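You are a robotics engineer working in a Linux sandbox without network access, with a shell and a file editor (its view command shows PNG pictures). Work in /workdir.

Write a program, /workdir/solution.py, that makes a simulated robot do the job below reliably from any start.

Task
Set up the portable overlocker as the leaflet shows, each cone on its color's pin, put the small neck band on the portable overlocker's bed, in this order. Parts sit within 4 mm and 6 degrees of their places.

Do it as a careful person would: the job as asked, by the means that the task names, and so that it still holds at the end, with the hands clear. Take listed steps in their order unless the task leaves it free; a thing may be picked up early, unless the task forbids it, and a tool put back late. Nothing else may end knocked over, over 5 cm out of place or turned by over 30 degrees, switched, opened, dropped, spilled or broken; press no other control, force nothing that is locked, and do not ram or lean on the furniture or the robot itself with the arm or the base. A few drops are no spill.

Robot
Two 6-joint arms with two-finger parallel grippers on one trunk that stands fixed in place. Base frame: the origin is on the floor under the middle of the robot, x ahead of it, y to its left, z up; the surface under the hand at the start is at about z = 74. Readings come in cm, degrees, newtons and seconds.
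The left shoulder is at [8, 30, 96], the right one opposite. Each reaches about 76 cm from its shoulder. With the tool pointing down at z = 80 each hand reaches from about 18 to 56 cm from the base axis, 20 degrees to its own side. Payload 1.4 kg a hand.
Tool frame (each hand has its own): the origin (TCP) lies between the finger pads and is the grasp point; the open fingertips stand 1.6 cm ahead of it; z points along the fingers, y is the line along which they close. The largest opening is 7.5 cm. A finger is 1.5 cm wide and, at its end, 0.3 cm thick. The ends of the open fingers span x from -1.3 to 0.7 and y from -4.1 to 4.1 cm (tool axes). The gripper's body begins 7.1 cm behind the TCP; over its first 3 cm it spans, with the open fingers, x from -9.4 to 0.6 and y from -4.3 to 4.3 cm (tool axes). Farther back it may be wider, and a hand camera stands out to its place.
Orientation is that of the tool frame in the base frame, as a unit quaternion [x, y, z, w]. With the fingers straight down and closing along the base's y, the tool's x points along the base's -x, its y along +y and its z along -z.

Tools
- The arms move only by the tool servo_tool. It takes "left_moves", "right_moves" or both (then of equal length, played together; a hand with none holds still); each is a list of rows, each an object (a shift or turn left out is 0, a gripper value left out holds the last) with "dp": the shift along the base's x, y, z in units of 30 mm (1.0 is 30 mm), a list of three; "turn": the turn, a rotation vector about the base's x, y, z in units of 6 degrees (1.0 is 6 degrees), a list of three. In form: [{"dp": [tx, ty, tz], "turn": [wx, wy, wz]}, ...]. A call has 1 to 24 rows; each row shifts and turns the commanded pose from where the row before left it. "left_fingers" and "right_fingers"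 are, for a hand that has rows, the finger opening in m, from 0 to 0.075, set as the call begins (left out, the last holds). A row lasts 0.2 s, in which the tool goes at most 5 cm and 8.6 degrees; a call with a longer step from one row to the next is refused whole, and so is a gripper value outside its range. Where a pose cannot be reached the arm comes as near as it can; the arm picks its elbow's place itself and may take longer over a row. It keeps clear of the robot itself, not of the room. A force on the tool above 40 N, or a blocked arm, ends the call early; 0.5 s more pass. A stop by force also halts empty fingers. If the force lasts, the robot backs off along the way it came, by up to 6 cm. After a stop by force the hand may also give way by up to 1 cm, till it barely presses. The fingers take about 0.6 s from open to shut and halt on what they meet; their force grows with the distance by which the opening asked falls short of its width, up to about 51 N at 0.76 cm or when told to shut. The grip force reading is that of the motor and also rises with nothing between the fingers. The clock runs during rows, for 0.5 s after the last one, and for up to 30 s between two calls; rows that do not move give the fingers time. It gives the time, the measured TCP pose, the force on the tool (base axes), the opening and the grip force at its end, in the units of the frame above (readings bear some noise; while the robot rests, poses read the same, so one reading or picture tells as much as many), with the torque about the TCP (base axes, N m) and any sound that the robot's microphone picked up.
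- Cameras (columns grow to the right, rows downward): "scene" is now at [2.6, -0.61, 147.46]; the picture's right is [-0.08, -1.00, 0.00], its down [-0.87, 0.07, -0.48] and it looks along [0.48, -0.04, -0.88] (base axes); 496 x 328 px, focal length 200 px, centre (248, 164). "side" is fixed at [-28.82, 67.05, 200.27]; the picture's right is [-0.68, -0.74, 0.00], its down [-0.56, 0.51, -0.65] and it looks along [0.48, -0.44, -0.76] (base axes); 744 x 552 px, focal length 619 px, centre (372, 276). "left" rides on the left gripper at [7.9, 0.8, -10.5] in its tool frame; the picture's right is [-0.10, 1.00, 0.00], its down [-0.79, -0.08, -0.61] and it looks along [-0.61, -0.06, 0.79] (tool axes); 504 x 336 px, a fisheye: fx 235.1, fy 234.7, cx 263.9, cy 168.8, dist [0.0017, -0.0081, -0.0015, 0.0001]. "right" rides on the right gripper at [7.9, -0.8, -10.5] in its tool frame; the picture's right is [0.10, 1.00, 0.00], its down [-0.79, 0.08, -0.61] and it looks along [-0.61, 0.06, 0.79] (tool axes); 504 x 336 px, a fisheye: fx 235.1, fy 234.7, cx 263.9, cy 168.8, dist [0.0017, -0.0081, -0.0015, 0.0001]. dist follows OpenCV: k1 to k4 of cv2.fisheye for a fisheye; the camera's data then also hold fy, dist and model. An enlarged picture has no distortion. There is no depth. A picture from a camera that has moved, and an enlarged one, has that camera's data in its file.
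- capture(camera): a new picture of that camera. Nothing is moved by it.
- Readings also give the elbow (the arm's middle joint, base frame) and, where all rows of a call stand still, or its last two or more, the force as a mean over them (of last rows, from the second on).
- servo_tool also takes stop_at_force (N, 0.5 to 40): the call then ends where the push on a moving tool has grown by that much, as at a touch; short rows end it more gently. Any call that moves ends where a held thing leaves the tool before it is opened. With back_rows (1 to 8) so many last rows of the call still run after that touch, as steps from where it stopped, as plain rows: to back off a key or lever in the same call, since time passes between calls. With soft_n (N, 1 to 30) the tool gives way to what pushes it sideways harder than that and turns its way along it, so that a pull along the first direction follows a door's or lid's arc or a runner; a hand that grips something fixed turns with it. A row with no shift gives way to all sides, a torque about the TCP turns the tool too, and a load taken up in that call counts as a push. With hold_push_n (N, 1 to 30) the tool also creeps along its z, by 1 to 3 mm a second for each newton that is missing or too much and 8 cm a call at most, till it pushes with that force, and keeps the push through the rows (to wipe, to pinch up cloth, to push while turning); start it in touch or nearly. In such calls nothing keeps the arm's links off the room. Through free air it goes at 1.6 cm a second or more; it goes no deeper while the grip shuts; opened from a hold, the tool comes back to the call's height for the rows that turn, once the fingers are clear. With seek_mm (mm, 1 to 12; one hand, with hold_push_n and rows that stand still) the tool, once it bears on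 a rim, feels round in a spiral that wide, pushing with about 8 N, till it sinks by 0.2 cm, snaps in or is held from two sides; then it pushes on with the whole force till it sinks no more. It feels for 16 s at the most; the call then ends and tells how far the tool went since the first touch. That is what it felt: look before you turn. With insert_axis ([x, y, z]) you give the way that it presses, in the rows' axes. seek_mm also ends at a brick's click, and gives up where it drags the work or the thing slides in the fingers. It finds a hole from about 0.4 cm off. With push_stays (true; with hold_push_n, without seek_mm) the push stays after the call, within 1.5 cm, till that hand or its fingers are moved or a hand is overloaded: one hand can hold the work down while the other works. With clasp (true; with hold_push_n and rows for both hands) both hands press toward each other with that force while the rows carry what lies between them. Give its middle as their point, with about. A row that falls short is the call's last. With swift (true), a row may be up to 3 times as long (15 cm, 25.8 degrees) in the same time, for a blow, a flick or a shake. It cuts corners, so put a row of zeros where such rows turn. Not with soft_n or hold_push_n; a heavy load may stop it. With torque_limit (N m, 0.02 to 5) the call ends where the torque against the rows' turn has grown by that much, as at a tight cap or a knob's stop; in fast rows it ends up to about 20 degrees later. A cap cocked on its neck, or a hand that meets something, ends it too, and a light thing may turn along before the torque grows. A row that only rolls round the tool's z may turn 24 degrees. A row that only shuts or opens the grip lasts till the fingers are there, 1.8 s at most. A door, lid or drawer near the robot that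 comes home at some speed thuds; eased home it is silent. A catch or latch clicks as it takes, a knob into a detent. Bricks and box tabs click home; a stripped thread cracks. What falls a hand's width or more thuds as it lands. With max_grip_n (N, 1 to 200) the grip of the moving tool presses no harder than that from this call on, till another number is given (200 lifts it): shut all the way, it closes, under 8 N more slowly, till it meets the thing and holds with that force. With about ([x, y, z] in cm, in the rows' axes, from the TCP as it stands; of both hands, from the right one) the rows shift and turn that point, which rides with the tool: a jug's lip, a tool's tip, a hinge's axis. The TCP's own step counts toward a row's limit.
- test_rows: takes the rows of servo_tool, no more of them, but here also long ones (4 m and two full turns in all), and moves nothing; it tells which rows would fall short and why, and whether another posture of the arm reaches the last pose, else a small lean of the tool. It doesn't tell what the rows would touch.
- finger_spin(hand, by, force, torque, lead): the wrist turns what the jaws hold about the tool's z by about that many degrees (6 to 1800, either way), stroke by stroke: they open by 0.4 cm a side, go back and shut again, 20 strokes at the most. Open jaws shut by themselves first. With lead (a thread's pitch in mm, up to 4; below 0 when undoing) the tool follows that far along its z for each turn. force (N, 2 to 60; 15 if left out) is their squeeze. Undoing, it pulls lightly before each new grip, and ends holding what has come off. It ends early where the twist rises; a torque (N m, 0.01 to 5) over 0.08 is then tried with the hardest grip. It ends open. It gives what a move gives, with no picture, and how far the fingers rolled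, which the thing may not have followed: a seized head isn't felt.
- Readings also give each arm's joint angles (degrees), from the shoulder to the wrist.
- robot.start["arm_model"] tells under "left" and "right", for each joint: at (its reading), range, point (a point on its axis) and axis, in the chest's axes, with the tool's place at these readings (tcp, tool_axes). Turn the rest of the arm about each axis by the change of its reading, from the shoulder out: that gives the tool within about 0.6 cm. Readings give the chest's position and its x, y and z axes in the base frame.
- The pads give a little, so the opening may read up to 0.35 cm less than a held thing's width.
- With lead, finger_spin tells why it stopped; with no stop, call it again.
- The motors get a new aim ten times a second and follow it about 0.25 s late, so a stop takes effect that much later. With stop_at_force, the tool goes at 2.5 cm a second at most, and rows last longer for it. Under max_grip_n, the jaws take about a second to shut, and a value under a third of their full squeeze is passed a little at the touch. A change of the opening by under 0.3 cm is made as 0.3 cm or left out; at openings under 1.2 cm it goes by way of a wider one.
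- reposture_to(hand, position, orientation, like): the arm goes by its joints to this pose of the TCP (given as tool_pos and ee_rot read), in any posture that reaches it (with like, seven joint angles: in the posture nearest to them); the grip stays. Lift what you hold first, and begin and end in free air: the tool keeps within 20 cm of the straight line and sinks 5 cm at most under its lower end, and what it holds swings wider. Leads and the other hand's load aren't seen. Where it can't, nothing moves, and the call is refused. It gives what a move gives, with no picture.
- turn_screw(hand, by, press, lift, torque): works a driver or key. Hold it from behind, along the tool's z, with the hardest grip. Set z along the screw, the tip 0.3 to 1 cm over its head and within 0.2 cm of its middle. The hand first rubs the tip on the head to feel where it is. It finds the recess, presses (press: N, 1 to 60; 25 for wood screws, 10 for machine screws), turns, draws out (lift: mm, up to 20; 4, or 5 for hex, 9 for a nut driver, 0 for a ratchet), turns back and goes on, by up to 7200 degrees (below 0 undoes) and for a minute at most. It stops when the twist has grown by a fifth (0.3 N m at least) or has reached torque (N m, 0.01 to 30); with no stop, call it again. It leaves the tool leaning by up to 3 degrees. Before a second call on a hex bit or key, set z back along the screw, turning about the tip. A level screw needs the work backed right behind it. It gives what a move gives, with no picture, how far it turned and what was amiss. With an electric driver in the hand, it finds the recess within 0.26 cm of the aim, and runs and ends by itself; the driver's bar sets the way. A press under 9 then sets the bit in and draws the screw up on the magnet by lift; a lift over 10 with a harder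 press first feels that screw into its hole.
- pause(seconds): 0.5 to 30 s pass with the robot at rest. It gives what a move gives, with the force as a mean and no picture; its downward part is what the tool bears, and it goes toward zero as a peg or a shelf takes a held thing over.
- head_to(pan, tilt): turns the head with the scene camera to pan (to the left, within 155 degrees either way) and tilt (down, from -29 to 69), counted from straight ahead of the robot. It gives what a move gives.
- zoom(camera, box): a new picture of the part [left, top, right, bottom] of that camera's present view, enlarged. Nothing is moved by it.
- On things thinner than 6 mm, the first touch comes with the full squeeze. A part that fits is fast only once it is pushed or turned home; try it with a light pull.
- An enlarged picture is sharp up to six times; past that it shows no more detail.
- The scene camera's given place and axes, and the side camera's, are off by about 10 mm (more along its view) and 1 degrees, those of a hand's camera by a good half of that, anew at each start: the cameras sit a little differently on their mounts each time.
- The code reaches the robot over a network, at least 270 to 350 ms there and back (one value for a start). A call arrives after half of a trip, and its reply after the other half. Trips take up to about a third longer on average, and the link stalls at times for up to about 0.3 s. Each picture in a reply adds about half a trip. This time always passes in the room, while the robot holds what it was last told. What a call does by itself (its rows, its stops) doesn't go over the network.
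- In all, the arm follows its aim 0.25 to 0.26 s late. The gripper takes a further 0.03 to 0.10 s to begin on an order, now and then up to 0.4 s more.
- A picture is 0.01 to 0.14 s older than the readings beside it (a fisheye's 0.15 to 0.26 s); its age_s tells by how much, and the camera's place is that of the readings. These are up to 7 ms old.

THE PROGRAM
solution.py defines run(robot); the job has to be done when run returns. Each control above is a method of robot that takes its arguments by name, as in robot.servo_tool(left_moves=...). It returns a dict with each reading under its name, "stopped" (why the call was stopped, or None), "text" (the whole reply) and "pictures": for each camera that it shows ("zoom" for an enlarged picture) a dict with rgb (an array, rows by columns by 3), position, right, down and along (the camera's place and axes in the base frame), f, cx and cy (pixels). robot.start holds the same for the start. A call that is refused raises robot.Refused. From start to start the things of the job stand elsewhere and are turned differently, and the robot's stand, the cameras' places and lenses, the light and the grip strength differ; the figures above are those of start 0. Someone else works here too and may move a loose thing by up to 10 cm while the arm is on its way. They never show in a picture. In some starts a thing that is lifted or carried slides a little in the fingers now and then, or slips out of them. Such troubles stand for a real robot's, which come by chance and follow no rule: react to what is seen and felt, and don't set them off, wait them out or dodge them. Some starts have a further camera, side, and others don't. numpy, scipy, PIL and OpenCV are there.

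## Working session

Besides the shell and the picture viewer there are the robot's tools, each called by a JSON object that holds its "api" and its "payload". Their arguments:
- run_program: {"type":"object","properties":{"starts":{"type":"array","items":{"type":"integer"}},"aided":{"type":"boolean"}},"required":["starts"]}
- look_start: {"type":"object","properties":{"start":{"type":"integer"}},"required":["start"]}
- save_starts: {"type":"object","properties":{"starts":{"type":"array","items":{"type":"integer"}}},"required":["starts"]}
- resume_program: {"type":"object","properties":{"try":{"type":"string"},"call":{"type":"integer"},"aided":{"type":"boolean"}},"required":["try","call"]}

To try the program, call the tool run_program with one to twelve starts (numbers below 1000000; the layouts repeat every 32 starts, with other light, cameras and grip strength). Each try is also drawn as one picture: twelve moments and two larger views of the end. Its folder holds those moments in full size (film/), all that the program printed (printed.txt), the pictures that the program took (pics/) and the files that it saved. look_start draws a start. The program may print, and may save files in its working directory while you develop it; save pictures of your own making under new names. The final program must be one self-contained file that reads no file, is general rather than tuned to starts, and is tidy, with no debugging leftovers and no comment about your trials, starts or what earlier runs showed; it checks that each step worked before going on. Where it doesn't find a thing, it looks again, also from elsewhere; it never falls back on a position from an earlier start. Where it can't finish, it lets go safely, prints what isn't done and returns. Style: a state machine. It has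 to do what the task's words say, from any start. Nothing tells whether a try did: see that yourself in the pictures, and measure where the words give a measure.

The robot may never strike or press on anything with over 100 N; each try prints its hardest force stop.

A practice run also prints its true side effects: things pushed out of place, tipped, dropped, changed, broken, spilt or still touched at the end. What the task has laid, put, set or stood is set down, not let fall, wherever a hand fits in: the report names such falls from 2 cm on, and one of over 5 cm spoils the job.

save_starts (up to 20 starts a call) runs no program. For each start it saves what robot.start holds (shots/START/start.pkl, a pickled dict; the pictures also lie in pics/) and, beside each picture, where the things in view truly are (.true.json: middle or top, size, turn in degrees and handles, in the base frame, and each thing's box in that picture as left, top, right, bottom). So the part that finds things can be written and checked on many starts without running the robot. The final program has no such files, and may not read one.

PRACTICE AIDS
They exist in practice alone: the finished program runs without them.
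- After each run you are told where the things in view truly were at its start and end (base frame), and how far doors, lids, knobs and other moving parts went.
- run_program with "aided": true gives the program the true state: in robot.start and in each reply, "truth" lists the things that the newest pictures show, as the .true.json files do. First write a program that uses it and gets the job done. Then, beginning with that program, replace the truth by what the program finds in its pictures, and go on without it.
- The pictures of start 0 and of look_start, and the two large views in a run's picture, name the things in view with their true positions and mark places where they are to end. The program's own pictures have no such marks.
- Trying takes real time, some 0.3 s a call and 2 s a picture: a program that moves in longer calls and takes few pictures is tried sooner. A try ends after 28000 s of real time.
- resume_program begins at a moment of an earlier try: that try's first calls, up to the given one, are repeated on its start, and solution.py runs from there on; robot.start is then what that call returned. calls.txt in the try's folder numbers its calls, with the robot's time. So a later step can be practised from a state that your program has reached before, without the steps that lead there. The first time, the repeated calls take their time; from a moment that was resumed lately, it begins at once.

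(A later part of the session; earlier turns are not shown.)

{"api": "run_program", "payload": {"starts": [153,154,155,156,157,158], "aided": true}}

```text
start 153: the program ran to its end; ended at 1226 s after 748 calls; force stops 0; side effects: none; picture: runs/070_start153/film.png
truly, at the start (base frame, cm): cone holder middle [32.5, 27.8, 76.5], turned 90.0 degrees; thread cone middle [69.5, 19.0, 76.3], turned 89.0 degrees; cone holder middle [32.5, 19.2, 76.5], turned 90.0 degrees; thread cone middle [47.5, 28.0, 80.4], turned 90.0 degrees; cone holder middle [42.7, 36.8, 75.7], turned -168.0 degrees; thread cone middle [59.4, 29.0, 80.4], turned 63.0 degrees; cone holder middle [39.5, 19.2, 76.5], turned 90.0 degrees; thread cone middle [47.5, 19.0, 80.4], turned 90.0 degrees; thread tree middle [55.2, -45.0, 89.0], turned -4.0 degrees; bed extension middle [56.2, -30.0, 78.4], turned -94.0 degrees; trim catcher middle [55.6, -38.2, 76.8], turned -4.0 degrees; small neck band middle [36.5, -34.3, 74.2], its own corners [[33.0, -42.2, 74.1], [39.6, -42.3, 74.1], [39.9, -42.2, 74.2], [33.3, -42.2, 74.3]], 55% lying open; portable overlocker's bed top [36.7, -8.3, 83.5], turned 0.0 degrees; cone board middle [45.0, 23.5, 75.1], turned -90.0 degrees; grey cardigan middle [59.5, 45.9, 76.8], its own corners (two of the hem, then the upper outer ends) [[60.3, 53.3, 74.3], [66.5, 38.0, 74.3], [59.4, 40.4, 74.5], [53.8, 46.1, 74.2]], the middle of its top edge [65.3, 48.6, 74.2], 16% lying open; orange shorts middle [57.5, -59.5, 78.2], its own corners (two of the hem, then the upper outer ends) [[52.7, -56.7, 74.1], [56.1, -65.1, 74.1], [61.3, -61.9, 74.4], [61.2, -57.0, 74.1]], the middle of its top edge [64.9, -57.5, 74.2], 19% lying open
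truly, at the end (base frame, cm): cone holder middle [42.6, 8.7, 79.2], turned 75.0 degrees; thread cone middle [35.4, 8.9, 83.5], turned 3.0 degrees; cone holder middle [35.5, 8.8, 79.2], turned 90.0 degrees; thread cone middle [42.6, 8.7, 83.5], turned 60.0 degrees; cone holder middle [59.9, 8.7, 79.2], turned 160.0 degrees; thread cone middle [53.2, 8.7, 83.5], turned 53.0 degrees; cone holder middle [53.0, 8.7, 79.2], turned 82.0 degrees; thread cone middle [60.1, 8.6, 83.5], turned 86.0 degrees; thread tree middle [47.7, 8.8, 91.7], turned 0.0 degrees; bed extension middle [34.5, -8.4, 79.8], turned 0.0 degrees; trim catcher middle [57.4, -21.2, 77.2], turned 0.0 degrees; small neck band middle [37.6, -8.2, 83.7], its own corners [[42.7, -1.4, 83.6], [36.3, 0.1, 83.6], [36.4, 0.0, 83.8], [42.8, -1.4, 83.8]], 55% lying open; portable overlocker's bed top [36.7, -8.3, 83.5], turned 0.0 degrees
setback: the left arm did not arrive
setback: the left arm did not arrive
all done
real 922s, cpu 116s, 748 calls, 419 MB

start 154: the program ran to its end; ended at 976 s after 586 calls; force stops 0; side effects: none; picture: runs/070_start154/film.png
truly, at the start (base frame, cm): cone holder middle [32.5, 27.8, 76.5], turned 90.0 degrees; thread cone middle [65.1, 18.0, 79.6], turned 112.0 degrees; cone holder middle [32.5, 19.2, 76.5], turned 90.0 degrees; thread cone middle [47.5, 28.0, 80.4], turned 90.0 degrees; cone holder middle [32.6, 36.5, 75.7], turned 68.0 degrees; thread cone middle [64.4, 29.6, 79.6], turned 78.0 degrees; cone holder middle [39.5, 19.2, 76.5], turned 90.0 degrees; thread cone middle [47.5, 19.0, 80.4], turned 90.0 degrees; thread tree middle [58.5, -47.5, 89.0], turned -4.0 degrees; bed extension middle [59.5, -32.6, 78.4], turned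 -94.0 degrees; trim catcher middle [58.9, -40.8, 76.8], turned -4.0 degrees; small neck band middle [36.5, -34.3, 74.2], its own corners [[33.0, -42.2, 74.1], [39.6, -42.3, 74.1], [39.9, -42.2, 74.2], [33.3, -42.2, 74.3]], 55% lying open; portable overlocker's bed top [36.7, -8.3, 83.5], turned 0.0 degrees; cone board middle [45.0, 23.5, 75.1], turned -90.0 degrees; fittings board middle [59.0, -39.8, 76.0], turned -94.0 degrees; grey cardigan middle [59.5, 45.9, 76.8], its own corners (two of the hem, then the upper outer ends) [[60.3, 53.3, 74.3], [66.5, 38.0, 74.3], [59.4, 40.4, 74.5], [53.8, 46.1, 74.2]], the middle of its top edge [65.3, 48.6, 74.2], 16% lying open
truly, at the end (base frame, cm): cone holder middle [52.9, 8.7, 79.2], turned 75.0 degrees; thread cone middle [35.5, 8.6, 83.5], turned 97.0 degrees; cone holder middle [35.5, 8.7, 79.2], turned 94.0 degrees; thread cone middle [42.5, 8.6, 83.5], turned 59.0 degrees; cone holder middle [42.6, 8.7, 79.2], turned 37.0 degrees; thread cone middle [53.0, 8.5, 83.5], turned 79.0 degrees; cone holder middle [59.9, 8.7, 79.2], turned 45.0 degrees; thread cone middle [60.2, 8.6, 83.5], turned 80.0 degrees; thread tree middle [47.7, 8.7, 91.7], turned 0.0 degrees; bed extension middle [34.6, -8.3, 79.8], turned 0.0 degrees; trim catcher middle [57.5, -21.2, 77.2], turned 0.0 degrees; small neck band middle [37.8, -7.1, 84.3], its own corners [[40.1, 0.7, 83.6], [33.6, -0.7, 83.6], [34.8, 0.3, 83.6], [41.3, 0.6, 83.6]], 52% lying open; portable overlocker's bed top [36.7, -8.3, 83.5], turned 0.0 degrees
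all done
real 672s, cpu 88s, 586 calls, 420 MB

start 155: the program ran to its end; ended at 1209 s after 718 calls; force stops 0; side effects: none; picture: runs/070_start155/film.png
truly, at the start (base frame, cm): cone holder middle [32.5, 27.8, 76.5], turned 90.0 degrees; thread cone middle [55.3, 19.7, 80.4], turned -49.0 degrees; cone holder middle [32.5, 19.2, 76.5], turned 90.0 degrees; thread cone middle [48.6, 30.8, 80.4], turned -136.0 degrees; cone holder middle [36.5, 36.8, 75.7], turned 10.0 degrees; thread cone middle [66.1, 17.1, 79.6], turned 1.0 degrees; cone holder middle [39.5, 19.2, 76.5], turned 90.0 degrees; thread cone middle [47.5, 19.0, 80.4], turned 90.0 degrees; thread tree middle [59.2, -46.0, 89.0], turned 4.0 degrees; bed extension middle [58.2, -31.1, 78.4], turned -86.0 degrees; trim catcher middle [58.8, -39.3, 76.8], turned 4.0 degrees; small neck band middle [36.5, -34.3, 74.2], its own corners [[33.0, -42.2, 74.1], [39.6, -42.3, 74.1], [39.9, -42.2, 74.2], [33.3, -42.2, 74.3]], 55% lying open; portable overlocker's bed top [36.7, -8.3, 83.5], turned 0.0 degrees; cone board middle [45.0, 23.5, 75.1], turned -90.0 degrees; fittings board middle [58.7, -38.3, 76.0], turned -86.0 degrees; grey cardigan middle [59.5, 45.9, 76.8], its own corners (two of the hem, then the upper outer ends) [[60.3, 53.3, 74.3], [66.5, 38.0, 74.3], [59.4, 40.4, 74.5], [53.8, 46.1, 74.2]], the middle of its top edge [65.3, 48.6, 74.2], 16% lying open
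truly, at the end (base frame, cm): cone holder middle [42.5, 8.7, 79.2], turned 70.0 degrees; thread cone middle [35.5, 8.5, 83.5], turned -79.0 degrees; cone holder middle [35.5, 8.6, 79.2], turned 89.0 degrees; thread cone middle [42.5, 8.5, 83.5], turned -173.0 degrees; cone holder middle [53.0, 8.7, 79.2], turned -21.0 degrees; thread cone middle [53.1, 8.6, 83.5], turned -7.0 degrees; cone holder middle [60.0, 8.7, 79.2], turned 89.0 degrees; thread cone middle [60.1, 8.5, 83.5], turned 89.0 degrees; thread tree middle [47.7, 8.7, 91.7], turned 0.0 degrees; bed extension middle [34.5, -8.4, 79.8], turned 0.0 degrees; trim catcher middle [57.4, -21.2, 77.2], turned 0.0 degrees; small neck band middle [37.3, -8.1, 84.5], its own corners [[41.4, -1.5, 83.6], [35.3, -0.3, 83.6], [35.3, -0.2, 84.3], [41.1, -0.5, 84.7]], 48% lying open; portable overlocker's bed top [36.7, -8.3, 83.5], turned 0.0 degrees
setback: the left arm did not arrive
setback: the green cone is not in the hand as it was
setback: the green cone is not in the hand as it was
all done
real 846s, cpu 115s, 718 calls, 417 MB

start 156: the program ran to its end; ended at 1127 s after 632 calls; force stops 0; side effects: none; picture: runs/070_start156/film.png
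truly, at the start (base frame, cm): cone holder middle [22.6, 38.7, 76.5], turned 90.0 degrees; thread cone middle [60.8, 35.0, 76.3], turned 83.0 degrees; cone holder middle [22.5, 30.1, 76.5], turned 90.0 degrees; thread cone middle [37.6, 38.9, 80.4], turned 90.0 degrees; cone holder middle [28.9, 42.8, 76.4], turned -86.0 degrees; thread cone middle [47.7, 39.9, 80.4], turned -130.0 degrees; cone holder middle [29.5, 30.1, 76.5], turned 90.0 degrees; thread cone middle [37.5, 29.9, 80.4], turned 90.0 degrees; thread tree middle [49.0, -35.2, 89.0], turned 2.0 degrees; bed extension middle [48.6, -20.2, 78.4], turned -88.0 degrees; trim catcher middle [48.9, -28.4, 76.8], turned 2.0 degrees; small neck band middle [26.5, -24.3, 74.2], its own corners [[23.0, -32.2, 74.1], [29.6, -32.3, 74.1], [29.9, -32.2, 74.2], [23.3, -32.2, 74.3]], 55% lying open; portable overlocker's bed top [26.7, 1.7, 83.5], turned 0.0 degrees; fittings board middle [48.8, -27.4, 76.0], turned -88.0 degrees; grey cardigan middle [49.5, 55.9, 76.8], its own corners (two of the hem, then the upper outer ends) [[50.3, 63.3, 74.3], [56.5, 48.0, 74.3], [49.4, 50.4, 74.5], [43.8, 56.1, 74.2]], the middle of its top edge [55.3, 58.6, 74.2], 16% lying open; orange shorts middle [47.5, -49.5, 78.2], its own corners (two of the hem, then the upper outer ends) [[42.7, -46.7, 74.1], [46.1, -55.1, 74.1], [51.3, -51.9, 74.4], [51.2, -47.0, 74.1]], the middle of its top edge [54.9, -47.5, 74.2], 19% lying open
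truly, at the end (base frame, cm): cone holder middle [32.5, 18.6, 79.2], turned 5.0 degrees; thread cone middle [25.6, 18.7, 83.5], turned 21.0 degrees; cone holder middle [25.5, 18.7, 79.2], turned 99.0 degrees; thread cone middle [32.5, 18.6, 83.5], turned 54.0 degrees; cone holder middle [43.0, 18.7, 79.2], turned -152.0 degrees; thread cone middle [43.0, 18.6, 83.5], turned -161.0 degrees; cone holder middle [50.0, 18.7, 79.2], turned 119.0 degrees; thread cone middle [49.8, 18.5, 83.5], turned 74.0 degrees; thread tree middle [37.7, 18.7, 91.7], turned 0.0 degrees; bed extension middle [24.6, 1.8, 79.8], turned 0.0 degrees; trim catcher middle [47.4, -11.2, 77.2], turned 180.0 degrees; small neck band middle [25.4, 0.8, 84.1], its own corners [[24.3, -7.4, 83.6], [30.7, -5.7, 83.6], [28.4, -6.8, 83.8], [21.8, -6.9, 83.6]], 56% lying open; portable overlocker's bed top [26.7, 1.7, 83.5], turned 0.0 degrees
all done
real 807s, cpu 123s, 632 calls, 443 MB

start 157: the program ran to its end; ended at 892 s after 523 calls; force stops 0; side effects: none; picture: runs/070_start157/film.png
truly, at the start (base frame, cm): cone holder middle [32.5, 37.8, 76.5], turned 90.0 degrees; thread cone middle [56.5, 29.0, 80.4], turned 90.0 degrees; cone holder middle [32.5, 29.2, 76.5], turned 90.0 degrees; thread cone middle [47.5, 38.0, 80.4], turned 90.0 degrees; cone holder middle [36.2, 46.9, 75.7], turned -145.0 degrees; thread cone middle [66.3, 36.9, 79.6], turned -130.0 degrees; cone holder middle [39.5, 29.2, 76.5], turned 90.0 degrees; thread cone middle [47.5, 29.0, 80.4], turned 90.0 degrees; thread tree middle [56.4, -35.4, 89.0], turned -6.0 degrees; bed extension middle [57.9, -20.5, 78.4], turned -96.0 degrees; trim catcher middle [57.1, -28.6, 76.8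], turned -6.0 degrees; small neck band middle [36.5, -24.3, 74.2], its own corners [[33.0, -32.2, 74.1], [39.6, -32.3, 74.1], [39.9, -32.2, 74.2], [33.3, -32.2, 74.3]], 55% lying open; portable overlocker's bed top [36.7, 1.7, 83.5], turned 0.0 degrees; cone board middle [45.0, 33.5, 75.1], turned -90.0 degrees; fittings board middle [57.2, -27.7, 76.0], turned -96.0 degrees; portable overlocker middle [48.5, 4.5, 86.7], turned 0.0 degrees
truly, at the end (base frame, cm): cone holder middle [42.6, 18.7, 79.2], turned 52.0 degrees; thread cone middle [35.7, 18.6, 83.5], turned 70.0 degrees; cone holder middle [35.5, 18.6, 79.2], turned 74.0 degrees; thread cone middle [42.6, 18.5, 83.5], turned 58.0 degrees; cone holder middle [53.0, 18.7, 79.2], turned 173.0 degrees; thread cone middle [53.1, 18.6, 83.5], turned -159.0 degrees; cone holder middle [60.0, 18.7, 79.2], turned 79.0 degrees; thread cone middle [60.2, 18.5, 83.5], turned 79.0 degrees; thread tree middle [47.7, 18.6, 91.7], turned 0.0 degrees; bed extension middle [34.7, 1.6, 79.8], turned 0.0 degrees; trim catcher middle [57.2, -11.2, 77.2], turned 0.0 degrees; small neck band middle [36.8, 1.6, 84.1], its own corners [[34.3, -6.4, 83.6], [40.9, -5.4, 83.6], [40.5, -5.8, 83.8], [33.9, -6.4, 83.8]], 55% lying open; portable overlocker's bed top [36.7, 1.7, 83.5], turned 0.0 degrees
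all done
real 596s, cpu 79s, 523 calls, 424 MB

start 158: the program ran to its end; ended at 968 s after 540 calls; force stops 0; side effects: none; picture: runs/070_start158/film.png
truly, at the start (base frame, cm): cone holder middle [27.5, 32.8, 76.5], turned 90.0 degrees; thread cone middle [51.1, 31.2, 80.4], turned -120.0 degrees; cone holder middle [27.5, 24.2, 76.5], turned 90.0 degrees; thread cone middle [42.5, 33.0, 80.4], turned 90.0 degrees; cone holder middle [34.1, 41.9, 75.7], turned -151.0 degrees; thread cone middle [60.0, 34.7, 79.6], turned -59.0 degrees; cone holder middle [34.5, 24.2, 76.5], turned 90.0 degrees; thread cone middle [42.5, 24.0, 80.4], turned 90.0 degrees; thread tree middle [51.5, -42.3, 89.0], turned 1.0 degrees; bed extension middle [51.2, -27.3, 78.4], turned -89.0 degrees; trim catcher middle [51.3, -35.5, 76.8], turned 1.0 degrees; small neck band middle [31.5, -29.3, 74.2], its own corners [[28.0, -37.2, 74.1], [34.6, -37.3, 74.1], [34.9, -37.2, 74.2], [28.3, -37.2, 74.3]], 55% lying open; portable overlocker's bed top [31.7, -3.3, 83.5], turned 0.0 degrees; cone board middle [40.0, 28.5, 75.1], turned -90.0 degrees; fittings board middle [51.3, -34.5, 76.0], turned -89.0 degrees; grey cardigan middle [54.5, 50.9, 76.8], its own corners (two of the hem, then the upper outer ends) [[55.3, 58.3, 74.3], [61.5, 43.0, 74.3], [54.4, 45.4, 74.5], [48.8, 51.1, 74.2]], the middle of its top edge [60.3, 53.6, 74.2], 16% lying open
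truly, at the end (base frame, cm): cone holder middle [30.6, 13.7, 79.2], turned 41.0 degrees; thread cone middle [30.7, 13.7, 83.5], turned -149.0 degrees; cone holder middle [37.5, 13.6, 79.2], turned 90.0 degrees; thread cone middle [37.7, 13.6, 83.5], turned 49.0 degrees; cone holder middle [48.0, 13.7, 79.2], turned 179.0 degrees; thread cone middle [48.1, 13.6, 83.5], turned -79.0 degrees; cone holder middle [55.0, 13.7, 79.2], turned 81.0 degrees; thread cone middle [55.1, 13.5, 83.5], turned 76.0 degrees; thread tree middle [42.7, 13.6, 91.7], turned 0.0 degrees; bed extension middle [29.5, -3.3, 79.8], turned 0.0 degrees; trim catcher middle [52.4, -16.2, 77.2], turned -180.0 degrees; small neck band middle [33.2, -3.0, 84.1], its own corners [[34.6, 5.0, 83.6], [28.5, 3.0, 84.3], [30.8, 4.9, 83.6], [37.0, 4.8, 83.6]], 56% lying open; portable overlocker's bed top [31.7, -3.3, 83.5], turned 0.0 degrees
all done
real 678s, cpu 108s, 540 calls, 423 MB
```

```bash
cd /workdir; dev/sm 070 20; grep -h -B3 -A6 "MISS" runs/070_start153/log.txt runs/070_start155/log.txt | cut -c1-620
```

```text
## 070_start153 all done real 922s, cpu 116s, 748 calls, 419 MB 
[106] == PLAN trim catcher 2.1 right w0.25 [ 55.2 -38.46 74.32] 0.3(t20 h-5) 0.3(t20 h-30) via [ 34.53 -54.95 74. ] 150/0 
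[420] == PLAN yellow cone 5.3 left w5.3 [62.78 19.32 77.35] 0.2(t36 h-17) 0.5(t35 h-60) via [32.72 44.92 76.98] 30/96 
[466] STOPPED stopped in row 3 (left hand): the held thing left the tool
[466] MISS joints [ -8.28 49.92 89.24 68.45 -34.03 46.78] path [[-8, 56, 89, 64, -34, 47], [-8, 53, 89, 66, -34, 47], [-8, 50, 89,
[466] !! SETBACK the left arm did not arrive
[494] STOPPED stopped in row 1 (left hand): the held thing left the tool
[494] MISS joints [ -5.09 47.38 95.31 58.27 -29.74 54.39] path [[-5, 47, 95, 58, -30, 54], [-5, 45, 95, 61, -30, 54], [-5, 42, 94,
[494] !! SETBACK the left arm did not arrive
## 070_start154 all done real 672s, cpu 88s, 586 calls, 420 MB 
[92] == PLAN trim catcher 2.1 right w0.25 [ 57.9 -41.13 74.38] 0.3(t20 h-5) 0.3(t20 h-30) via [ 35.32 -56.25 74. ] 150/0 
## 070_start155 all done real 846s, cpu 115s, 718 calls, 417 MB 
[106] == PLAN trim catcher 2.1 right w0.25 [ 58.37 -40.78 74.4 ] 0.3(t20 h3) 0.3(t20 h-30) via [ 35.33 -49.89 74. ] 150/0 
[377] STOPPED stopped in row 4 (left hand): the held thing left the tool
[377] MISS joints [-10.45 46.42 56.64 39.35 10.94 16.57] path [[-10, 60, 50, 34, 11, 17], [-10, 47, 57, 39, 11, 17], [-10, 36, 54,
[377] !! SETBACK the left arm did not arrive
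[404] !! SETBACK the green cone is not in the hand as it was
[408] !! SETBACK the green cone is not in the hand as it was
[548] == PLAN thread tree 3.3 right w1.4 [ 58.45 -47.53 74.69] 0.2(t50 h3) 0.3(t50 h30) via [27. 4. 82.8] 30/0 air 
## 070_start156 all done real 807s, cpu 123s, 632 calls, 443 MB 
[380] == PLAN yellow cone 5.6 left w4.95 [55.1 36. 77.27] 0.2(t25 h-7) 0.4(t24 h120) via [30.25 50.56 76.98] -150/96 
[452] == PLAN thread tree 4.0 right w1.4 [ 48.8 -34.98 74.63] 0.2(t40 h-0) 1.1(t40 h0) via [ 34. -20. 82.8] 0/0 air 
## 070_start157 all done real 596s, cpu 79s, 523 calls, 424 MB 
## 070_start158 all done real 678s, cpu 108s, 540 calls, 423 MB 
[97] == PLAN trim catcher 2.0 right w0.25 [ 52.76 -34.91 73.9 ] 0.3(t11 h-0) 0.3(t10 h-60) via [ 29.34 -48.07 74. ] 120/0 
[423] == PLAN thread tree 2.9 right w1.4 [ 52.36 -41.42 74.73] 0.2(t50 h1) 0.2(t50 h0) via [ 34. -20. 82.8] 0/0 air 
[465|827|521] refit yellow cone q0.86 at [-13.51  36.24   2.84] t91.0 y28.9 d0.91/1.2 err [-0.16  0.1   0.24] true tilt 93 yaw 31.0
[465|827|521] == CARRY yellow cone
[466|829|522] STOPPED stopped in row 3 (left hand): the held thing left the tool; the commanded pose is now the measured one
[466|829|522] MISS joints [ -8.28  49.92  89.24  68.45 -34.03  46.78] path [[-8, 56, 89, 64, -34, 47], [-8, 53, 89, 66, -34, 47], [-8, 50, 89, 70, -34, 47], [-34, -17, 127, 21, 5, 6], [-34, -16, 132, 15, 5, 6], [-34, -15, 135, 11, 5, 6]] | stopped in row 3 (left hand): the held thing left the tool; the commanded pose is now the measured one
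[466|829|522] !! SETBACK the left arm did not arrive
[466|829|522] == RECOVER yellow cone
[476|838|530] survey M [47.03  8.8  74.  ] -0.2 lost [] heaps 3
[476|838|530] == PLAN yellow cone 1.0 left w4.5 [33.23 45.5  77.24] 0.3(t35 h120) 0.2(t60 h-50) final  
[476|838|530] == APPROACH yellow cone
[479|850|534] learn left q0.00 n16 
--
[493|868|544] refit yellow cone q0.97 at [-13.86  37.42   2.84] t94.1 y31.8 d3.21/2.8 err [-0.17  0.15  0.13] true tilt 95 yaw 35.0
[493|868|544] == CARRY yellow cone
[494|870|545] STOPPED stopped in row 1 (left hand): the held thing left the tool; the commanded pose is now the measured one
[494|870|545] MISS joints [ -5.09  47.38  95.31  58.27 -29.74  54.39] path [[-5, 47, 95, 58, -30, 54], [-5, 45, 95, 61, -30, 54], [-5, 42, 94, 65, -30, 54], [-29, -27, 140, 9, 16, 17], [-29, -26, 145, 3, 16, 17], [-29, -24, 148, -2, 16, 17]] | stopped in row 1 (left hand): the held thing left the tool; the commanded pose is now the measured one
[494|870|545] !! SETBACK the left arm did not arrive
[494|870|545] == RECOVER yellow cone
[504|878|553] survey M [47.03  8.8  74.  ] -0.2 lost [] heaps 3
[504|878|554] == PLAN yellow cone 1.5 left w4.5 [33.09 45.9  77.49] 0.3(t38 h124) 0.2(t60 h-50) final  
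[504|878|554] == APPROACH yellow cone
[509|893|559] learn left q0.00 n10 
--
[376|649|414] refit green cone q0.60 at [18.25  8.53  0.03] t1.0 y-0.0 d2.52/1.8 err [ 0.03  0.07 -0.02] true tilt 0 yaw -21.0
[376|649|414] == CARRY green cone
[377|652|416] STOPPED stopped in row 4 (left hand): the held thing left the tool; the commanded pose is now the measured one
[377|652|416] MISS joints [-10.45  46.42  56.64  39.35  10.94  16.57] path [[-10, 60, 50, 34, 11, 17], [-10, 47, 57, 39, 11, 17], [-10, 36, 54, 53, 11, 17], [-26, 9, 92, 40, -3, -3], [-26, 20, 84, 37, -3, -3], [-26, 27, 77, 37, -3, -3]] |stopped in row 4 (left hand): the held thing left the tool; the commanded pose is now the measured one
[377|652|416] !! SETBACK the left arm did not arrive
[377|652|416] == RECOVER green cone
[387|662|423] survey M [47.6   7.54 74.  ] -0.8 lost [] heaps 4
[387|662|424] == PLAN green cone 0.7 left w4.5 [66.8  15.76 74.3 ] 0.2(t50 h-40) 0.2(t50 h-21) final  
[387|662|424] == APPROACH green cone
[392|676|428] refit green cone q0.75 at [19.46  8.66 -0.06] t1.8 y0.0 d0.55/1.7 err [ 0.19 -0.08 -0.02] true tilt 0 yaw -21.0
```

```bash
cd /workdir; awk -F'[[|]' '$2>=365 && $2<=435' runs/070_start155/log.txt | grep -v MISS | cut -c1-170; echo; awk -F'[[|]' '$2>=450 && $2<=530' runs/070_start153/log.txt | grep -E "refit|grip|PLAN" | cut -c1-170
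```

```text
[366|634|405] refit green cone q0.73 at [18.39  8.42 -0.12] t2.0 y0.0 d0.72/1.5 err [ 0.17 -0.08 -0.07] true tilt 0 yaw 1.0
[366|634|405] == GRASP green cone
[370|639|408] refit green cone q0.49 at [18.33  8.51 -0.03] t2.1 y0.0 d0.14/0.2 err [ 0.1  -0.    0.01] true tilt 0 yaw 1.0
[372|644|410] grip 4.48 of 4.5
[376|649|414] refit green cone q0.60 at [18.25  8.53  0.03] t1.0 y-0.0 d2.52/1.8 err [ 0.03  0.07 -0.02] true tilt 0 yaw -21.0
[376|649|414] == CARRY green cone
[377|652|416] STOPPED stopped in row 4 (left hand): the held thing left the tool; the commanded pose is now the measured one
[377|652|416] !! SETBACK the left arm did not arrive
[377|652|416] == RECOVER green cone
[387|662|423] survey M [47.6   7.54 74.  ] -0.8 lost [] heaps 4
[387|662|424] == PLAN green cone 0.7 left w4.5 [66.8  15.76 74.3 ] 0.2(t50 h-40) 0.2(t50 h-21) final  
[387|662|424] == APPROACH green cone
[392|676|428] refit green cone q0.75 at [19.46  8.66 -0.06] t1.8 y0.0 d0.55/1.7 err [ 0.19 -0.08 -0.02] true tilt 0 yaw -21.0
[392|676|428] == GRASP green cone
[397|682|432] refit green cone q0.52 at [19.39  8.82 -0.  ] t1.6 y0.0 d0.19/0.2 err [0.11 0.11 0.04] true tilt 0 yaw -21.0
[400|689|434] grip 4.72 of 4.5
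[404|692|437] refit green cone q0.34 at [19.42  8.93  2.56] t0.9 y-0.1 d0.15/0.9 err [0.09 0.07 0.01] true tilt 0 yaw -21.0
[404|692|437] !! SETBACK the green cone is not in the hand as it was
[404|692|437] == RECOVER green cone
[408|697|442] refit green cone q0.33 at [19.46  8.94  2.63] t0.6 y0.0 d0.03/0.2 err [ 0.    0.11 -0.02] true tilt 0 yaw -21.0
[408|697|442] !! SETBACK the green cone is not in the hand as it was
[408|697|442] == RECOVER green cone
[409|700|443] == PUT_AWAY green cone
[418|726|457] lower F3 from [ 0.01 -0.02  2.08] h -0.21 [2.44 1.47] [1. 1. 1.]
[421|735|460] == RECOVER green cone
[428|735|465] survey M [47.6   7.54 74.  ] -0.8 lost [] heaps 4
[428|735|466] == PLAN green cone 0.9 left w4.5 [37.53 49.38 73.46] 0.2(t30 h35) 0.2(t30 h-21) final  
[428|735|466] == APPROACH green cone
[433|750|471] learn left q0.00 n0 
[433|750|471] refit green cone q0.70 at [-11.03  41.49  -0.12] t1.4 y5.0 d0.60/1.0 err [-0.11  0.27 -0.07] true tilt 0 yaw 49.0
[433|750|471] == GRASP green cone

[450|796|508] == PLAN yellow cone 0.7 left w4.5 [33.02 44.86 77.22] 0.3(t45 h120) 0.2(t50 h-40) final  
[455|811|513] refit yellow cone q0.91 at [-14.02  36.14   2.9 ] t94.0 y30.1 d0.36/0.8 err [-0.18  0.08  0.21] true tilt 95 yaw 34.0
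[459|816|515] refit yellow cone q0.91 at [-14.05  36.22   2.82] t94.6 y29.9 d0.12/0.6 err [-0.23  0.15  0.08] true tilt 95 yaw 34.0
[463|825|519] grip 4.49 of 4.5
[465|827|521] refit yellow cone q0.86 at [-13.51  36.24   2.84] t91.0 y28.9 d0.91/1.2 err [-0.16  0.1   0.24] true tilt 93 yaw 31.0
[476|838|530] == PLAN yellow cone 1.0 left w4.5 [33.23 45.5  77.24] 0.3(t35 h120) 0.2(t60 h-50) final  
[479|850|534] refit yellow cone q0.87 at [-13.81  36.8    3.  ] t95.7 y30.2 d0.31/0.6 err [-0.17  0.05  0.14] true tilt 95 yaw 34.0
[483|856|537] refit yellow cone q0.94 at [-13.83  36.94   2.88] t95.3 y29.8 d0.19/0.5 err [-0.22  0.17  0.05] true tilt 95 yaw 34.0
[485|861|538] grip 4.6 of 4.5
[493|868|544] refit yellow cone q0.97 at [-13.86  37.42   2.84] t94.1 y31.8 d3.21/2.8 err [-0.17  0.15  0.13] true tilt 95 yaw 35.0
[504|878|554] == PLAN yellow cone 1.5 left w4.5 [33.09 45.9  77.49] 0.3(t38 h124) 0.2(t60 h-50) final  
[509|893|559] refit yellow cone q0.90 at [-13.82  37.41   2.98] t94.2 y31.6 d0.67/5.0 err [-0.15  0.12  0.27] true tilt 95 yaw 35.0
[511|896|561] refit yellow cone q0.85 at [-13.91  37.56   2.78] t93.9 y31.9 d0.27/0.4 err [-0.22  0.28  0.1 ] true tilt 95 yaw 35.0
[513|902|563] grip 4.6 of 4.5
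[517|905|566] refit yellow cone q0.83 at [-13.82  37.49   5.52] t94.4 y31.6 d0.12/1.2 err [-0.25  0.2   0.08] true tilt 94 yaw 35.0
[519|912|570] refit yellow cone q0.73 at [-12.68   0.53  12.63] t3.6 y39.9 d0.17/2.0 err [ 0.03 -0.05 -0.14] true tilt 2 yaw 4.0
[521|913|572] refit yellow cone q0.75 at [-12.29  -0.07  12.25] t1.3 y39.9 d0.08/1.5 err [ 0.02  0.02 -0.1 ] true tilt 2 yaw 4.0
```

{"api": "run_program", "payload": {"starts": [171,173,175,178,180,181], "aided": true}}

```text
start 171: the program ran to its end; ended at 1075 s after 603 calls; force stops 0; side effects: none; picture: runs/071_start171/film.png
truly, at the start (base frame, cm): cone holder middle [32.5, 27.8, 76.5], turned 90.0 degrees; thread cone middle [55.9, 21.0, 80.4], turned 121.0 degrees; cone holder middle [32.5, 19.2, 76.5], turned 90.0 degrees; thread cone middle [48.0, 31.0, 80.4], turned 113.0 degrees; cone holder middle [38.4, 36.8, 75.7], turned 49.0 degrees; thread cone middle [66.1, 28.1, 79.6], turned 22.0 degrees; cone holder middle [39.5, 19.2, 76.5], turned 90.0 degrees; thread cone middle [47.5, 19.0, 80.4], turned 90.0 degrees; thread tree middle [59.0, -45.7, 89.0], turned 12.0 degrees; bed extension middle [57.1, -30.6, 78.4], turned 95.0 degrees; trim catcher middle [57.6, -39.1, 76.8], turned 12.0 degrees; small neck band middle [36.5, -34.3, 74.2], its own corners [[33.0, -42.2, 74.1], [39.6, -42.3, 74.1], [39.9, -42.2, 74.2], [33.3, -42.2, 74.3]], 55% lying open; portable overlocker's bed top [36.7, -8.3, 83.5], turned 0.0 degrees; cone board middle [45.0, 23.5, 75.1], turned -90.0 degrees; fittings board middle [57.4, -38.1, 76.0], turned -78.0 degrees; grey cardigan middle [59.5, 45.9, 76.8], its own corners (two of the hem, then the upper outer ends) [[60.3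, 53.3, 74.3], [66.5, 38.0, 74.3], [59.4, 40.4, 74.5], [53.8, 46.1, 74.2]], the middle of its top edge [65.3, 48.6, 74.2], 16% lying open
truly, at the end (base frame, cm): cone holder middle [35.5, 8.7, 79.2], turned 82.0 degrees; thread cone middle [35.7, 8.6, 83.5], turned 98.0 degrees; cone holder middle [42.6, 8.7, 79.2], turned 89.0 degrees; thread cone middle [42.7, 8.6, 83.5], turned 89.0 degrees; cone holder middle [53.0, 8.7, 79.2], turned 19.0 degrees; thread cone middle [53.0, 8.5, 83.5], turned -27.0 degrees; cone holder middle [60.0, 8.7, 79.2], turned 101.0 degrees; thread cone middle [60.1, 8.7, 83.5], turned 91.0 degrees; thread tree middle [47.6, 8.8, 91.7], turned 0.0 degrees; bed extension middle [34.7, -8.4, 79.8], turned -180.0 degrees; trim catcher middle [57.4, -21.2, 77.2], turned 0.0 degrees; small neck band middle [36.0, -8.1, 83.7], its own corners [[37.8, 0.3, 83.6], [31.3, -1.0, 83.6], [31.3, -1.3, 83.7], [37.6, 0.3, 83.7]], 55% lying open; portable overlocker's bed top [36.7, -8.3, 83.5], turned 0.0 degrees
setback: the green cone is not in the hand as it was
setback: the green cone is not in the hand as it was
all done
real 838s, cpu 115s, 603 calls, 420 MB

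start 173: the program ran to its end; ended at 977 s after 570 calls; force stops 0; side effects: none; picture: runs/071_start173/film.png
truly, at the start (base frame, cm): cone holder middle [27.5, 32.8, 76.5], turned 90.0 degrees; thread cone middle [61.5, 28.6, 79.6], turned -153.0 degrees; cone holder middle [27.5, 24.2, 76.5], turned 90.0 degrees; thread cone middle [42.5, 33.0, 80.4], turned 90.0 degrees; cone holder middle [35.1, 37.0, 76.3], turned -147.0 degrees; thread cone middle [52.5, 28.7, 80.4], turned -84.0 degrees; cone holder middle [34.5, 24.2, 76.5], turned 90.0 degrees; thread cone middle [42.5, 24.0, 80.4], turned 90.0 degrees; thread tree middle [51.8, -41.9, 89.0], turned 7.0 degrees; bed extension middle [50.0, -27.1, 78.4], turned -83.0 degrees; trim catcher middle [51.0, -35.2, 76.8], turned 7.0 degrees; small neck band middle [31.5, -29.3, 74.2], its own corners [[28.0, -37.2, 74.1], [34.6, -37.3, 74.1], [34.9, -37.2, 74.2], [28.3, -37.2, 74.3]], 55% lying open; portable overlocker's bed top [31.7, -3.3, 83.5], turned 0.0 degrees; cone board middle [40.0, 28.5, 75.1], turned -90.0 degrees; fittings board middle [50.9, -34.2, 76.0], turned -83.0 degrees; grey cardigan middle [54.5, 50.9, 76.8], its own corners (two of the hem, then the upper outer ends) [[55.3, 58.3, 74.3], [61.5, 43.0, 74.3], [54.4, 45.4, 74.5], [48.8, 51.1, 74.2]], the middle of its top edge [60.3, 53.6, 74.2], 16% lying open
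truly, at the end (base frame, cm): cone holder middle [37.6, 13.7, 79.2], turned 39.0 degrees; thread cone middle [30.7, 13.6, 83.5], turned 178.0 degrees; cone holder middle [30.5, 13.7, 79.2], turned 90.0 degrees; thread cone middle [37.6, 13.5, 83.5], turned 53.0 degrees; cone holder middle [55.0, 13.7, 79.2], turned 138.0 degrees; thread cone middle [47.9, 13.6, 83.5], turned -99.0 degrees; cone holder middle [47.9, 13.7, 79.2], turned 74.0 degrees; thread cone middle [55.1, 13.6, 83.5], turned 80.0 degrees; thread tree middle [42.8, 13.7, 91.7], turned 0.0 degrees; bed extension middle [29.7, -3.3, 79.8], turned 0.0 degrees; trim catcher middle [52.4, -16.2, 77.2], turned -180.0 degrees; small neck band middle [31.7, -3.3, 83.7], its own corners [[35.4, 4.2, 83.6], [28.8, 4.6, 83.6], [28.7, 4.5, 83.7], [35.2, 4.6, 83.7]], 54% lying open; portable overlocker's bed top [31.7, -3.3, 83.5], turned 0.0 degrees
all done
real 803s, cpu 101s, 570 calls, 423 MB

start 175: the program ran to its end; ended at 1010 s after 558 calls; force stops 0; side effects: none; picture: runs/071_start175/film.png
truly, at the start (base frame, cm): cone holder middle [32.5, 37.8, 76.5], turned 90.0 degrees; thread cone middle [65.2, 30.8, 79.6], turned -55.0 degrees; cone holder middle [32.5, 29.2, 76.5], turned 90.0 degrees; thread cone middle [47.5, 38.0, 80.4], turned 90.0 degrees; cone holder middle [39.5, 37.8, 76.5], turned 90.0 degrees; thread cone middle [56.5, 38.0, 80.4], turned 90.0 degrees; cone holder middle [39.5, 29.2, 76.5], turned 90.0 degrees; thread cone middle [48.9, 28.4, 80.4], turned 17.0 degrees; thread tree middle [56.9, -35.6, 89.0], turned -7.0 degrees; bed extension middle [58.7, -20.7, 78.4], turned -97.0 degrees; trim catcher middle [57.7, -28.9, 76.8],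 turned -7.0 degrees; small neck band middle [36.5, -24.3, 74.2], its own corners [[33.0, -32.2, 74.1], [39.6, -32.3, 74.1], [39.9, -32.2, 74.2], [33.3, -32.2, 74.3]], 55% lying open; portable overlocker's bed top [36.7, 1.7, 83.5], turned 0.0 degrees; fittings board middle [57.8, -27.9, 76.0], turned -97.0 degrees; orange shorts middle [57.5, -49.5, 78.2], its own corners (two of the hem, then the upper outer ends) [[52.7, -46.7, 74.1], [56.1, -55.1, 74.1], [61.3, -51.9, 74.4], [61.2, -47.0, 74.1]], the middle of its top edge [64.9, -47.5, 74.2], 19% lying open; cone board middle [45.0, 33.5, 75.1], turned -90.0 degrees
truly, at the end (base frame, cm): cone holder middle [42.6, 18.7, 79.2], turned 50.0 degrees; thread cone middle [35.8, 18.6, 83.5], turned -70.0 degrees; cone holder middle [35.6, 18.7, 79.2], turned 70.0 degrees; thread cone middle [42.4, 18.8, 83.5], turned 54.0 degrees; cone holder middle [60.0, 18.7, 79.2], turned 68.0 degrees; thread cone middle [52.9, 18.7, 83.5], turned 74.0 degrees; cone holder middle [53.0, 18.7, 79.2], turned 80.0 degrees; thread cone middle [60.1, 18.6, 83.5], turned 7.0 degrees; thread tree middle [47.7, 18.8, 91.7], turned 0.0 degrees; bed extension middle [34.5, 1.6, 79.8], turned 0.0 degrees; trim catcher middle [57.4, -11.2, 77.2], turned 0.0 degrees; small neck band middle [36.8, 1.2, 84.0], its own corners [[33.1, -6.5, 83.6], [39.8, -6.5, 83.6], [39.6, -6.8, 83.7], [33.0, -6.4, 83.8]], 50% lying open; portable overlocker's bed top [36.7, 1.7, 83.5], turned 0.0 degrees
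all done
real 765s, cpu 98s, 558 calls, 417 MB

start 178: the program ran to its end; ended at 1039 s after 603 calls; force stops 0; side effects: none; picture: runs/071_start178/film.png
truly, at the start (base frame, cm): cone holder middle [32.5, 27.8, 76.5], turned 90.0 degrees; thread cone middle [66.5, 21.8, 79.6], turned 111.0 degrees; cone holder middle [32.5, 19.2, 76.5], turned 90.0 degrees; thread cone middle [47.5, 28.0, 80.4], turned 90.0 degrees; cone holder middle [46.9, 36.0, 75.7], turned -3.0 degrees; thread cone middle [54.7, 29.6, 80.4], turned 97.0 degrees; cone holder middle [39.5, 19.2, 76.5], turned 90.0 degrees; thread cone middle [47.5, 19.0, 80.4], turned 90.0 degrees; thread tree middle [58.9, -44.6, 89.0], turned -1.0 degrees; bed extension middle [59.0, -29.7, 78.4], turned -91.0 degrees; trim catcher middle [58.9, -37.9, 76.8], turned -1.0 degrees; small neck band middle [36.5, -34.3, 74.2], its own corners [[33.0, -42.2, 74.1], [39.6, -42.3, 74.1], [39.9, -42.2, 74.2], [33.3, -42.2, 74.3]], 55% lying open; portable overlocker's bed top [36.7, -8.3, 83.5], turned 0.0 degrees; cone board middle [45.0, 23.5, 75.1], turned -90.0 degrees; grey cardigan middle [59.5, 45.9, 76.8], its own corners (two of the hem, then the upper outer ends) [[60.3, 53.3, 74.3], [66.5, 38.0, 74.3], [59.4, 40.4, 74.5], [53.8, 46.1, 74.2]], the middle of its top edge [65.3, 48.6, 74.2], 16% lying open; orange shorts middle [57.5, -59.5, 78.2], its own corners (two of the hem, then the upper outer ends) [[52.7, -56.7, 74.1], [56.1, -65.1, 74.1], [61.3, -61.9, 74.4], [61.2, -57.0, 74.1]], the middle of its top edge [64.9, -57.5, 74.2], 19% lying open
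truly, at the end (base frame, cm): cone holder middle [42.5, 8.6, 79.2], turned 69.0 degrees; thread cone middle [35.6, 8.7, 83.5], turned 74.0 degrees; cone holder middle [35.5, 8.7, 79.2], turned 89.0 degrees; thread cone middle [42.7, 8.6, 83.5], turned 65.0 degrees; cone holder middle [59.9, 8.7, 79.2], turned -60.0 degrees; thread cone middle [53.1, 8.5, 83.5], turned 76.0 degrees; cone holder middle [53.0, 8.7, 79.2], turned 80.0 degrees; thread cone middle [60.1, 8.6, 83.5], turned 81.0 degrees; thread tree middle [47.8, 8.7, 91.7], turned 0.0 degrees; bed extension middle [34.5, -8.3, 79.8], turned 0.0 degrees; trim catcher middle [57.4, -20.9, 77.2], turned 0.0 degrees; small neck band middle [35.2, -8.2, 84.2], its own corners [[39.9, -2.0, 84.3], [33.9, -0.3, 83.6], [30.5, -1.1, 83.2], [36.8, 0.2, 83.7]], 56% lying open; portable overlocker's bed top [36.7, -8.3, 83.5], turned 0.0 degrees
all done
real 809s, cpu 100s, 603 calls, 420 MB

start 180: the program ran to its end; ended at 981 s after 600 calls; force stops 0; side effects: none; picture: runs/071_start180/film.png
truly, at the start (base frame, cm): cone holder middle [27.5, 32.8, 76.5], turned 90.0 degrees; thread cone middle [51.5, 24.0, 80.4], turned 90.0 degrees; cone holder middle [27.5, 24.2, 76.5], turned 90.0 degrees; thread cone middle [42.5, 33.0, 80.4], turned 90.0 degrees; cone holder middle [37.4, 41.3, 75.7], turned -141.0 degrees; thread cone middle [59.9, 24.5, 79.6], turned 159.0 degrees; cone holder middle [34.5, 24.2, 76.5], turned 90.0 degrees; thread cone middle [42.5, 24.0, 80.4], turned 90.0 degrees; thread tree middle [51.0, -39.9, 89.0], turned -3.0 degrees; bed extension middle [51.8, -24.9, 78.4], turned -93.0 degrees; trim catcher middle [51.4, -33.1, 76.8], turned -3.0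 degrees; small neck band middle [31.5, -29.3, 74.2], its own corners [[28.0, -37.2, 74.1], [34.6, -37.3, 74.1], [34.9, -37.2, 74.2], [28.3, -37.2, 74.3]], 55% lying open; portable overlocker's bed top [31.7, -3.3, 83.5], turned 0.0 degrees; cone board middle [40.0, 28.5, 75.1], turned -90.0 degrees; fittings board middle [51.4, -32.1, 76.0], turned -93.0 degrees; grey cardigan middle [54.5, 50.9, 76.8], its own corners (two of the hem, then the upper outer ends) [[55.3, 58.3, 74.3], [61.5, 43.0, 74.3], [54.4, 45.4, 74.5], [48.8, 51.1, 74.2]], the middle of its top edge [60.3, 53.6, 74.2], 16% lying open
truly, at the end (base frame, cm): cone holder middle [37.5, 13.6, 79.2], turned 40.0 degrees; thread cone middle [30.6, 13.6, 83.5], turned 65.0 degrees; cone holder middle [30.6, 13.7, 79.2], turned 99.0 degrees; thread cone middle [37.7, 13.6, 83.5], turned 65.0 degrees; cone holder middle [55.0, 13.7, 79.2], turned -171.0 degrees; thread cone middle [48.1, 13.5, 83.5], turned 143.0 degrees; cone holder middle [47.9, 13.7, 79.2], turned 81.0 degrees; thread cone middle [55.2, 13.6, 83.5], turned 85.0 degrees; thread tree middle [42.7, 13.7, 91.7], turned 0.0 degrees; bed extension middle [29.7, -3.4, 79.8], turned 0.0 degrees; trim catcher middle [52.4, -16.0, 77.2], turned 180.0 degrees; small neck band middle [30.0, -4.2, 84.1], its own corners [[27.9, -12.1, 83.6], [34.5, -11.3, 83.6], [31.7, -12.4, 83.8], [25.2, -11.5, 83.5]], 58% lying open; portable overlocker's bed top [31.7, -3.3, 83.5], turned 0.0 degrees
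all done
real 813s, cpu 98s, 600 calls, 424 MB

start 181: the program ran to its end; ended at 947 s after 556 calls; force stops 0; side effects: none; picture: runs/071_start181/film.png
truly, at the start (base frame, cm): cone holder middle [32.5, 27.8, 76.5], turned 90.0 degrees; thread cone middle [57.8, 28.8, 80.4], turned 53.0 degrees; cone holder middle [32.5, 19.2, 76.5], turned 90.0 degrees; thread cone middle [47.5, 28.0, 80.4], turned 90.0 degrees; cone holder middle [37.5, 36.0, 75.7], turned -122.0 degrees; thread cone middle [64.9, 19.2, 79.6], turned 60.0 degrees; cone holder middle [39.5, 19.2, 76.5], turned 90.0 degrees; thread cone middle [47.5, 19.0, 80.4], turned 90.0 degrees; thread tree middle [55.1, -45.7, 89.0], turned -3.0 degrees; bed extension middle [59.8, -31.2, 78.4], turned 94.0 degrees; trim catcher middle [55.5, -39.0, 76.8], turned -3.0 degrees; small neck band middle [36.5, -34.3, 74.2], its own corners [[33.0, -42.2, 74.1], [39.6, -42.3, 74.1], [39.9, -42.2, 74.2], [33.3, -42.2, 74.3]], 55% lying open; portable overlocker's bed top [36.7, -8.3, 83.5], turned 0.0 degrees; cone board middle [45.0, 23.5, 75.1], turned -90.0 degrees; fittings board middle [55.5, -38.0, 76.0], turned -93.0 degrees; grey cardigan middle [59.5, 45.9, 76.8], its own corners (two of the hem, then the upper outer ends) [[60.3, 53.3, 74.3], [66.5, 38.0, 74.3], [59.4, 40.4, 74.5], [53.8, 46.1, 74.2]], the middle of its top edge [65.3, 48.6, 74.2], 16% lying open
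truly, at the end (base frame, cm): cone holder middle [35.6, 8.7, 79.2], turned 81.0 degrees; thread cone middle [35.5, 8.6, 83.5], turned 13.0 degrees; cone holder middle [42.6, 8.7, 79.2], turned 95.0 degrees; thread cone middle [42.6, 8.4, 83.5], turned 61.0 degrees; cone holder middle [53.0, 8.7, 79.2], turned -152.0 degrees; thread cone middle [53.1, 8.6, 83.5], turned 45.0 degrees; cone holder middle [59.9, 8.7, 79.2], turned 91.0 degrees; thread cone middle [60.2, 8.6, 83.5], turned 91.0 degrees; thread tree middle [47.7, 8.8, 91.7], turned 1.0 degrees; bed extension middle [34.7, -8.3, 79.8], turned 180.0 degrees; trim catcher middle [57.4, -21.2, 77.2], turned 0.0 degrees; small neck band middle [37.4, -8.0, 84.6], its own corners [[40.3, -0.6, 83.6], [35.1, -0.5, 83.6], [35.4, -0.2, 84.4], [40.8, -0.3, 84.9]], 50% lying open; portable overlocker's bed top [36.7, -8.3, 83.5], turned 0.0 degrees
all done
real 742s, cpu 94s, 556 calls, 424 MB
```

```bash
cd /workdir; dev/sm 071 14
```

```text
## 071_start171 all done real 838s, cpu 115s, 603 calls, 420 MB 
[94] == PLAN trim catcher 2.1 right w0.25 [ 59.23 -38.86 74.37] 0.3(t20 h13) 0.3(t20 h-30) via [ 41.11 -51.97 74. ] 150/0 
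[350] !! SETBACK the green cone is not in the hand as it was
[354] !! SETBACK the green cone is not in the hand as it was
[480] == PLAN thread tree 3.1 right w1.4 [ 60.4 -45.39 74.83] 0.2(t50 h12) 0.2(t50 h30) via [27. -8. 82.8] 30/0 air 
## 071_start173 all done real 803s, cpu 101s, 570 calls, 423 MB 
[428] == PLAN thread tree 2.6 right w1.4 [ 50.87 -42.85 74.64] 0.2(t40 h5) 0.6(t40 h30) via [ 34. -20. 82.8] 30/0 air 
## 071_start175 all done real 765s, cpu 98s, 558 calls, 417 MB 
[110] == PLAN trim catcher 2.1 right w0.25 [ 58.96 -29. 73.52] 0.3(t21 h-8) 0.3(t20 h-30) via [ 35. -45.44 74. ] 150/0 
[115] == PLAN trim catcher 2.1 right w0.25 [ 58.13 -28.74 74.85] 0.3(t20 h-9) 0.3(t20 h-30) via [ 35. -45.44 74. ] 150/0 
## 071_start178 all done real 809s, cpu 100s, 603 calls, 420 MB 
[111] == PLAN trim catcher 2.1 right w0.25 [ 57.7 -39.29 74.37] 0.3(t20 h-1) 0.3(t20 h-30) via [ 34.73 -49.68 74. ] 150/0 
## 071_start180 all done real 813s, cpu 98s, 600 calls, 424 MB 
## 071_start181 all done real 742s, cpu 94s, 556 calls, 424 MB 
[101] == PLAN trim catcher 2.1 right w0.25 [ 55.55 -39.13 74.3 ] 0.3(t20 h-3) 0.3(t20 h-30) via [ 35.39 -56.33 74. ] 150/0 
```

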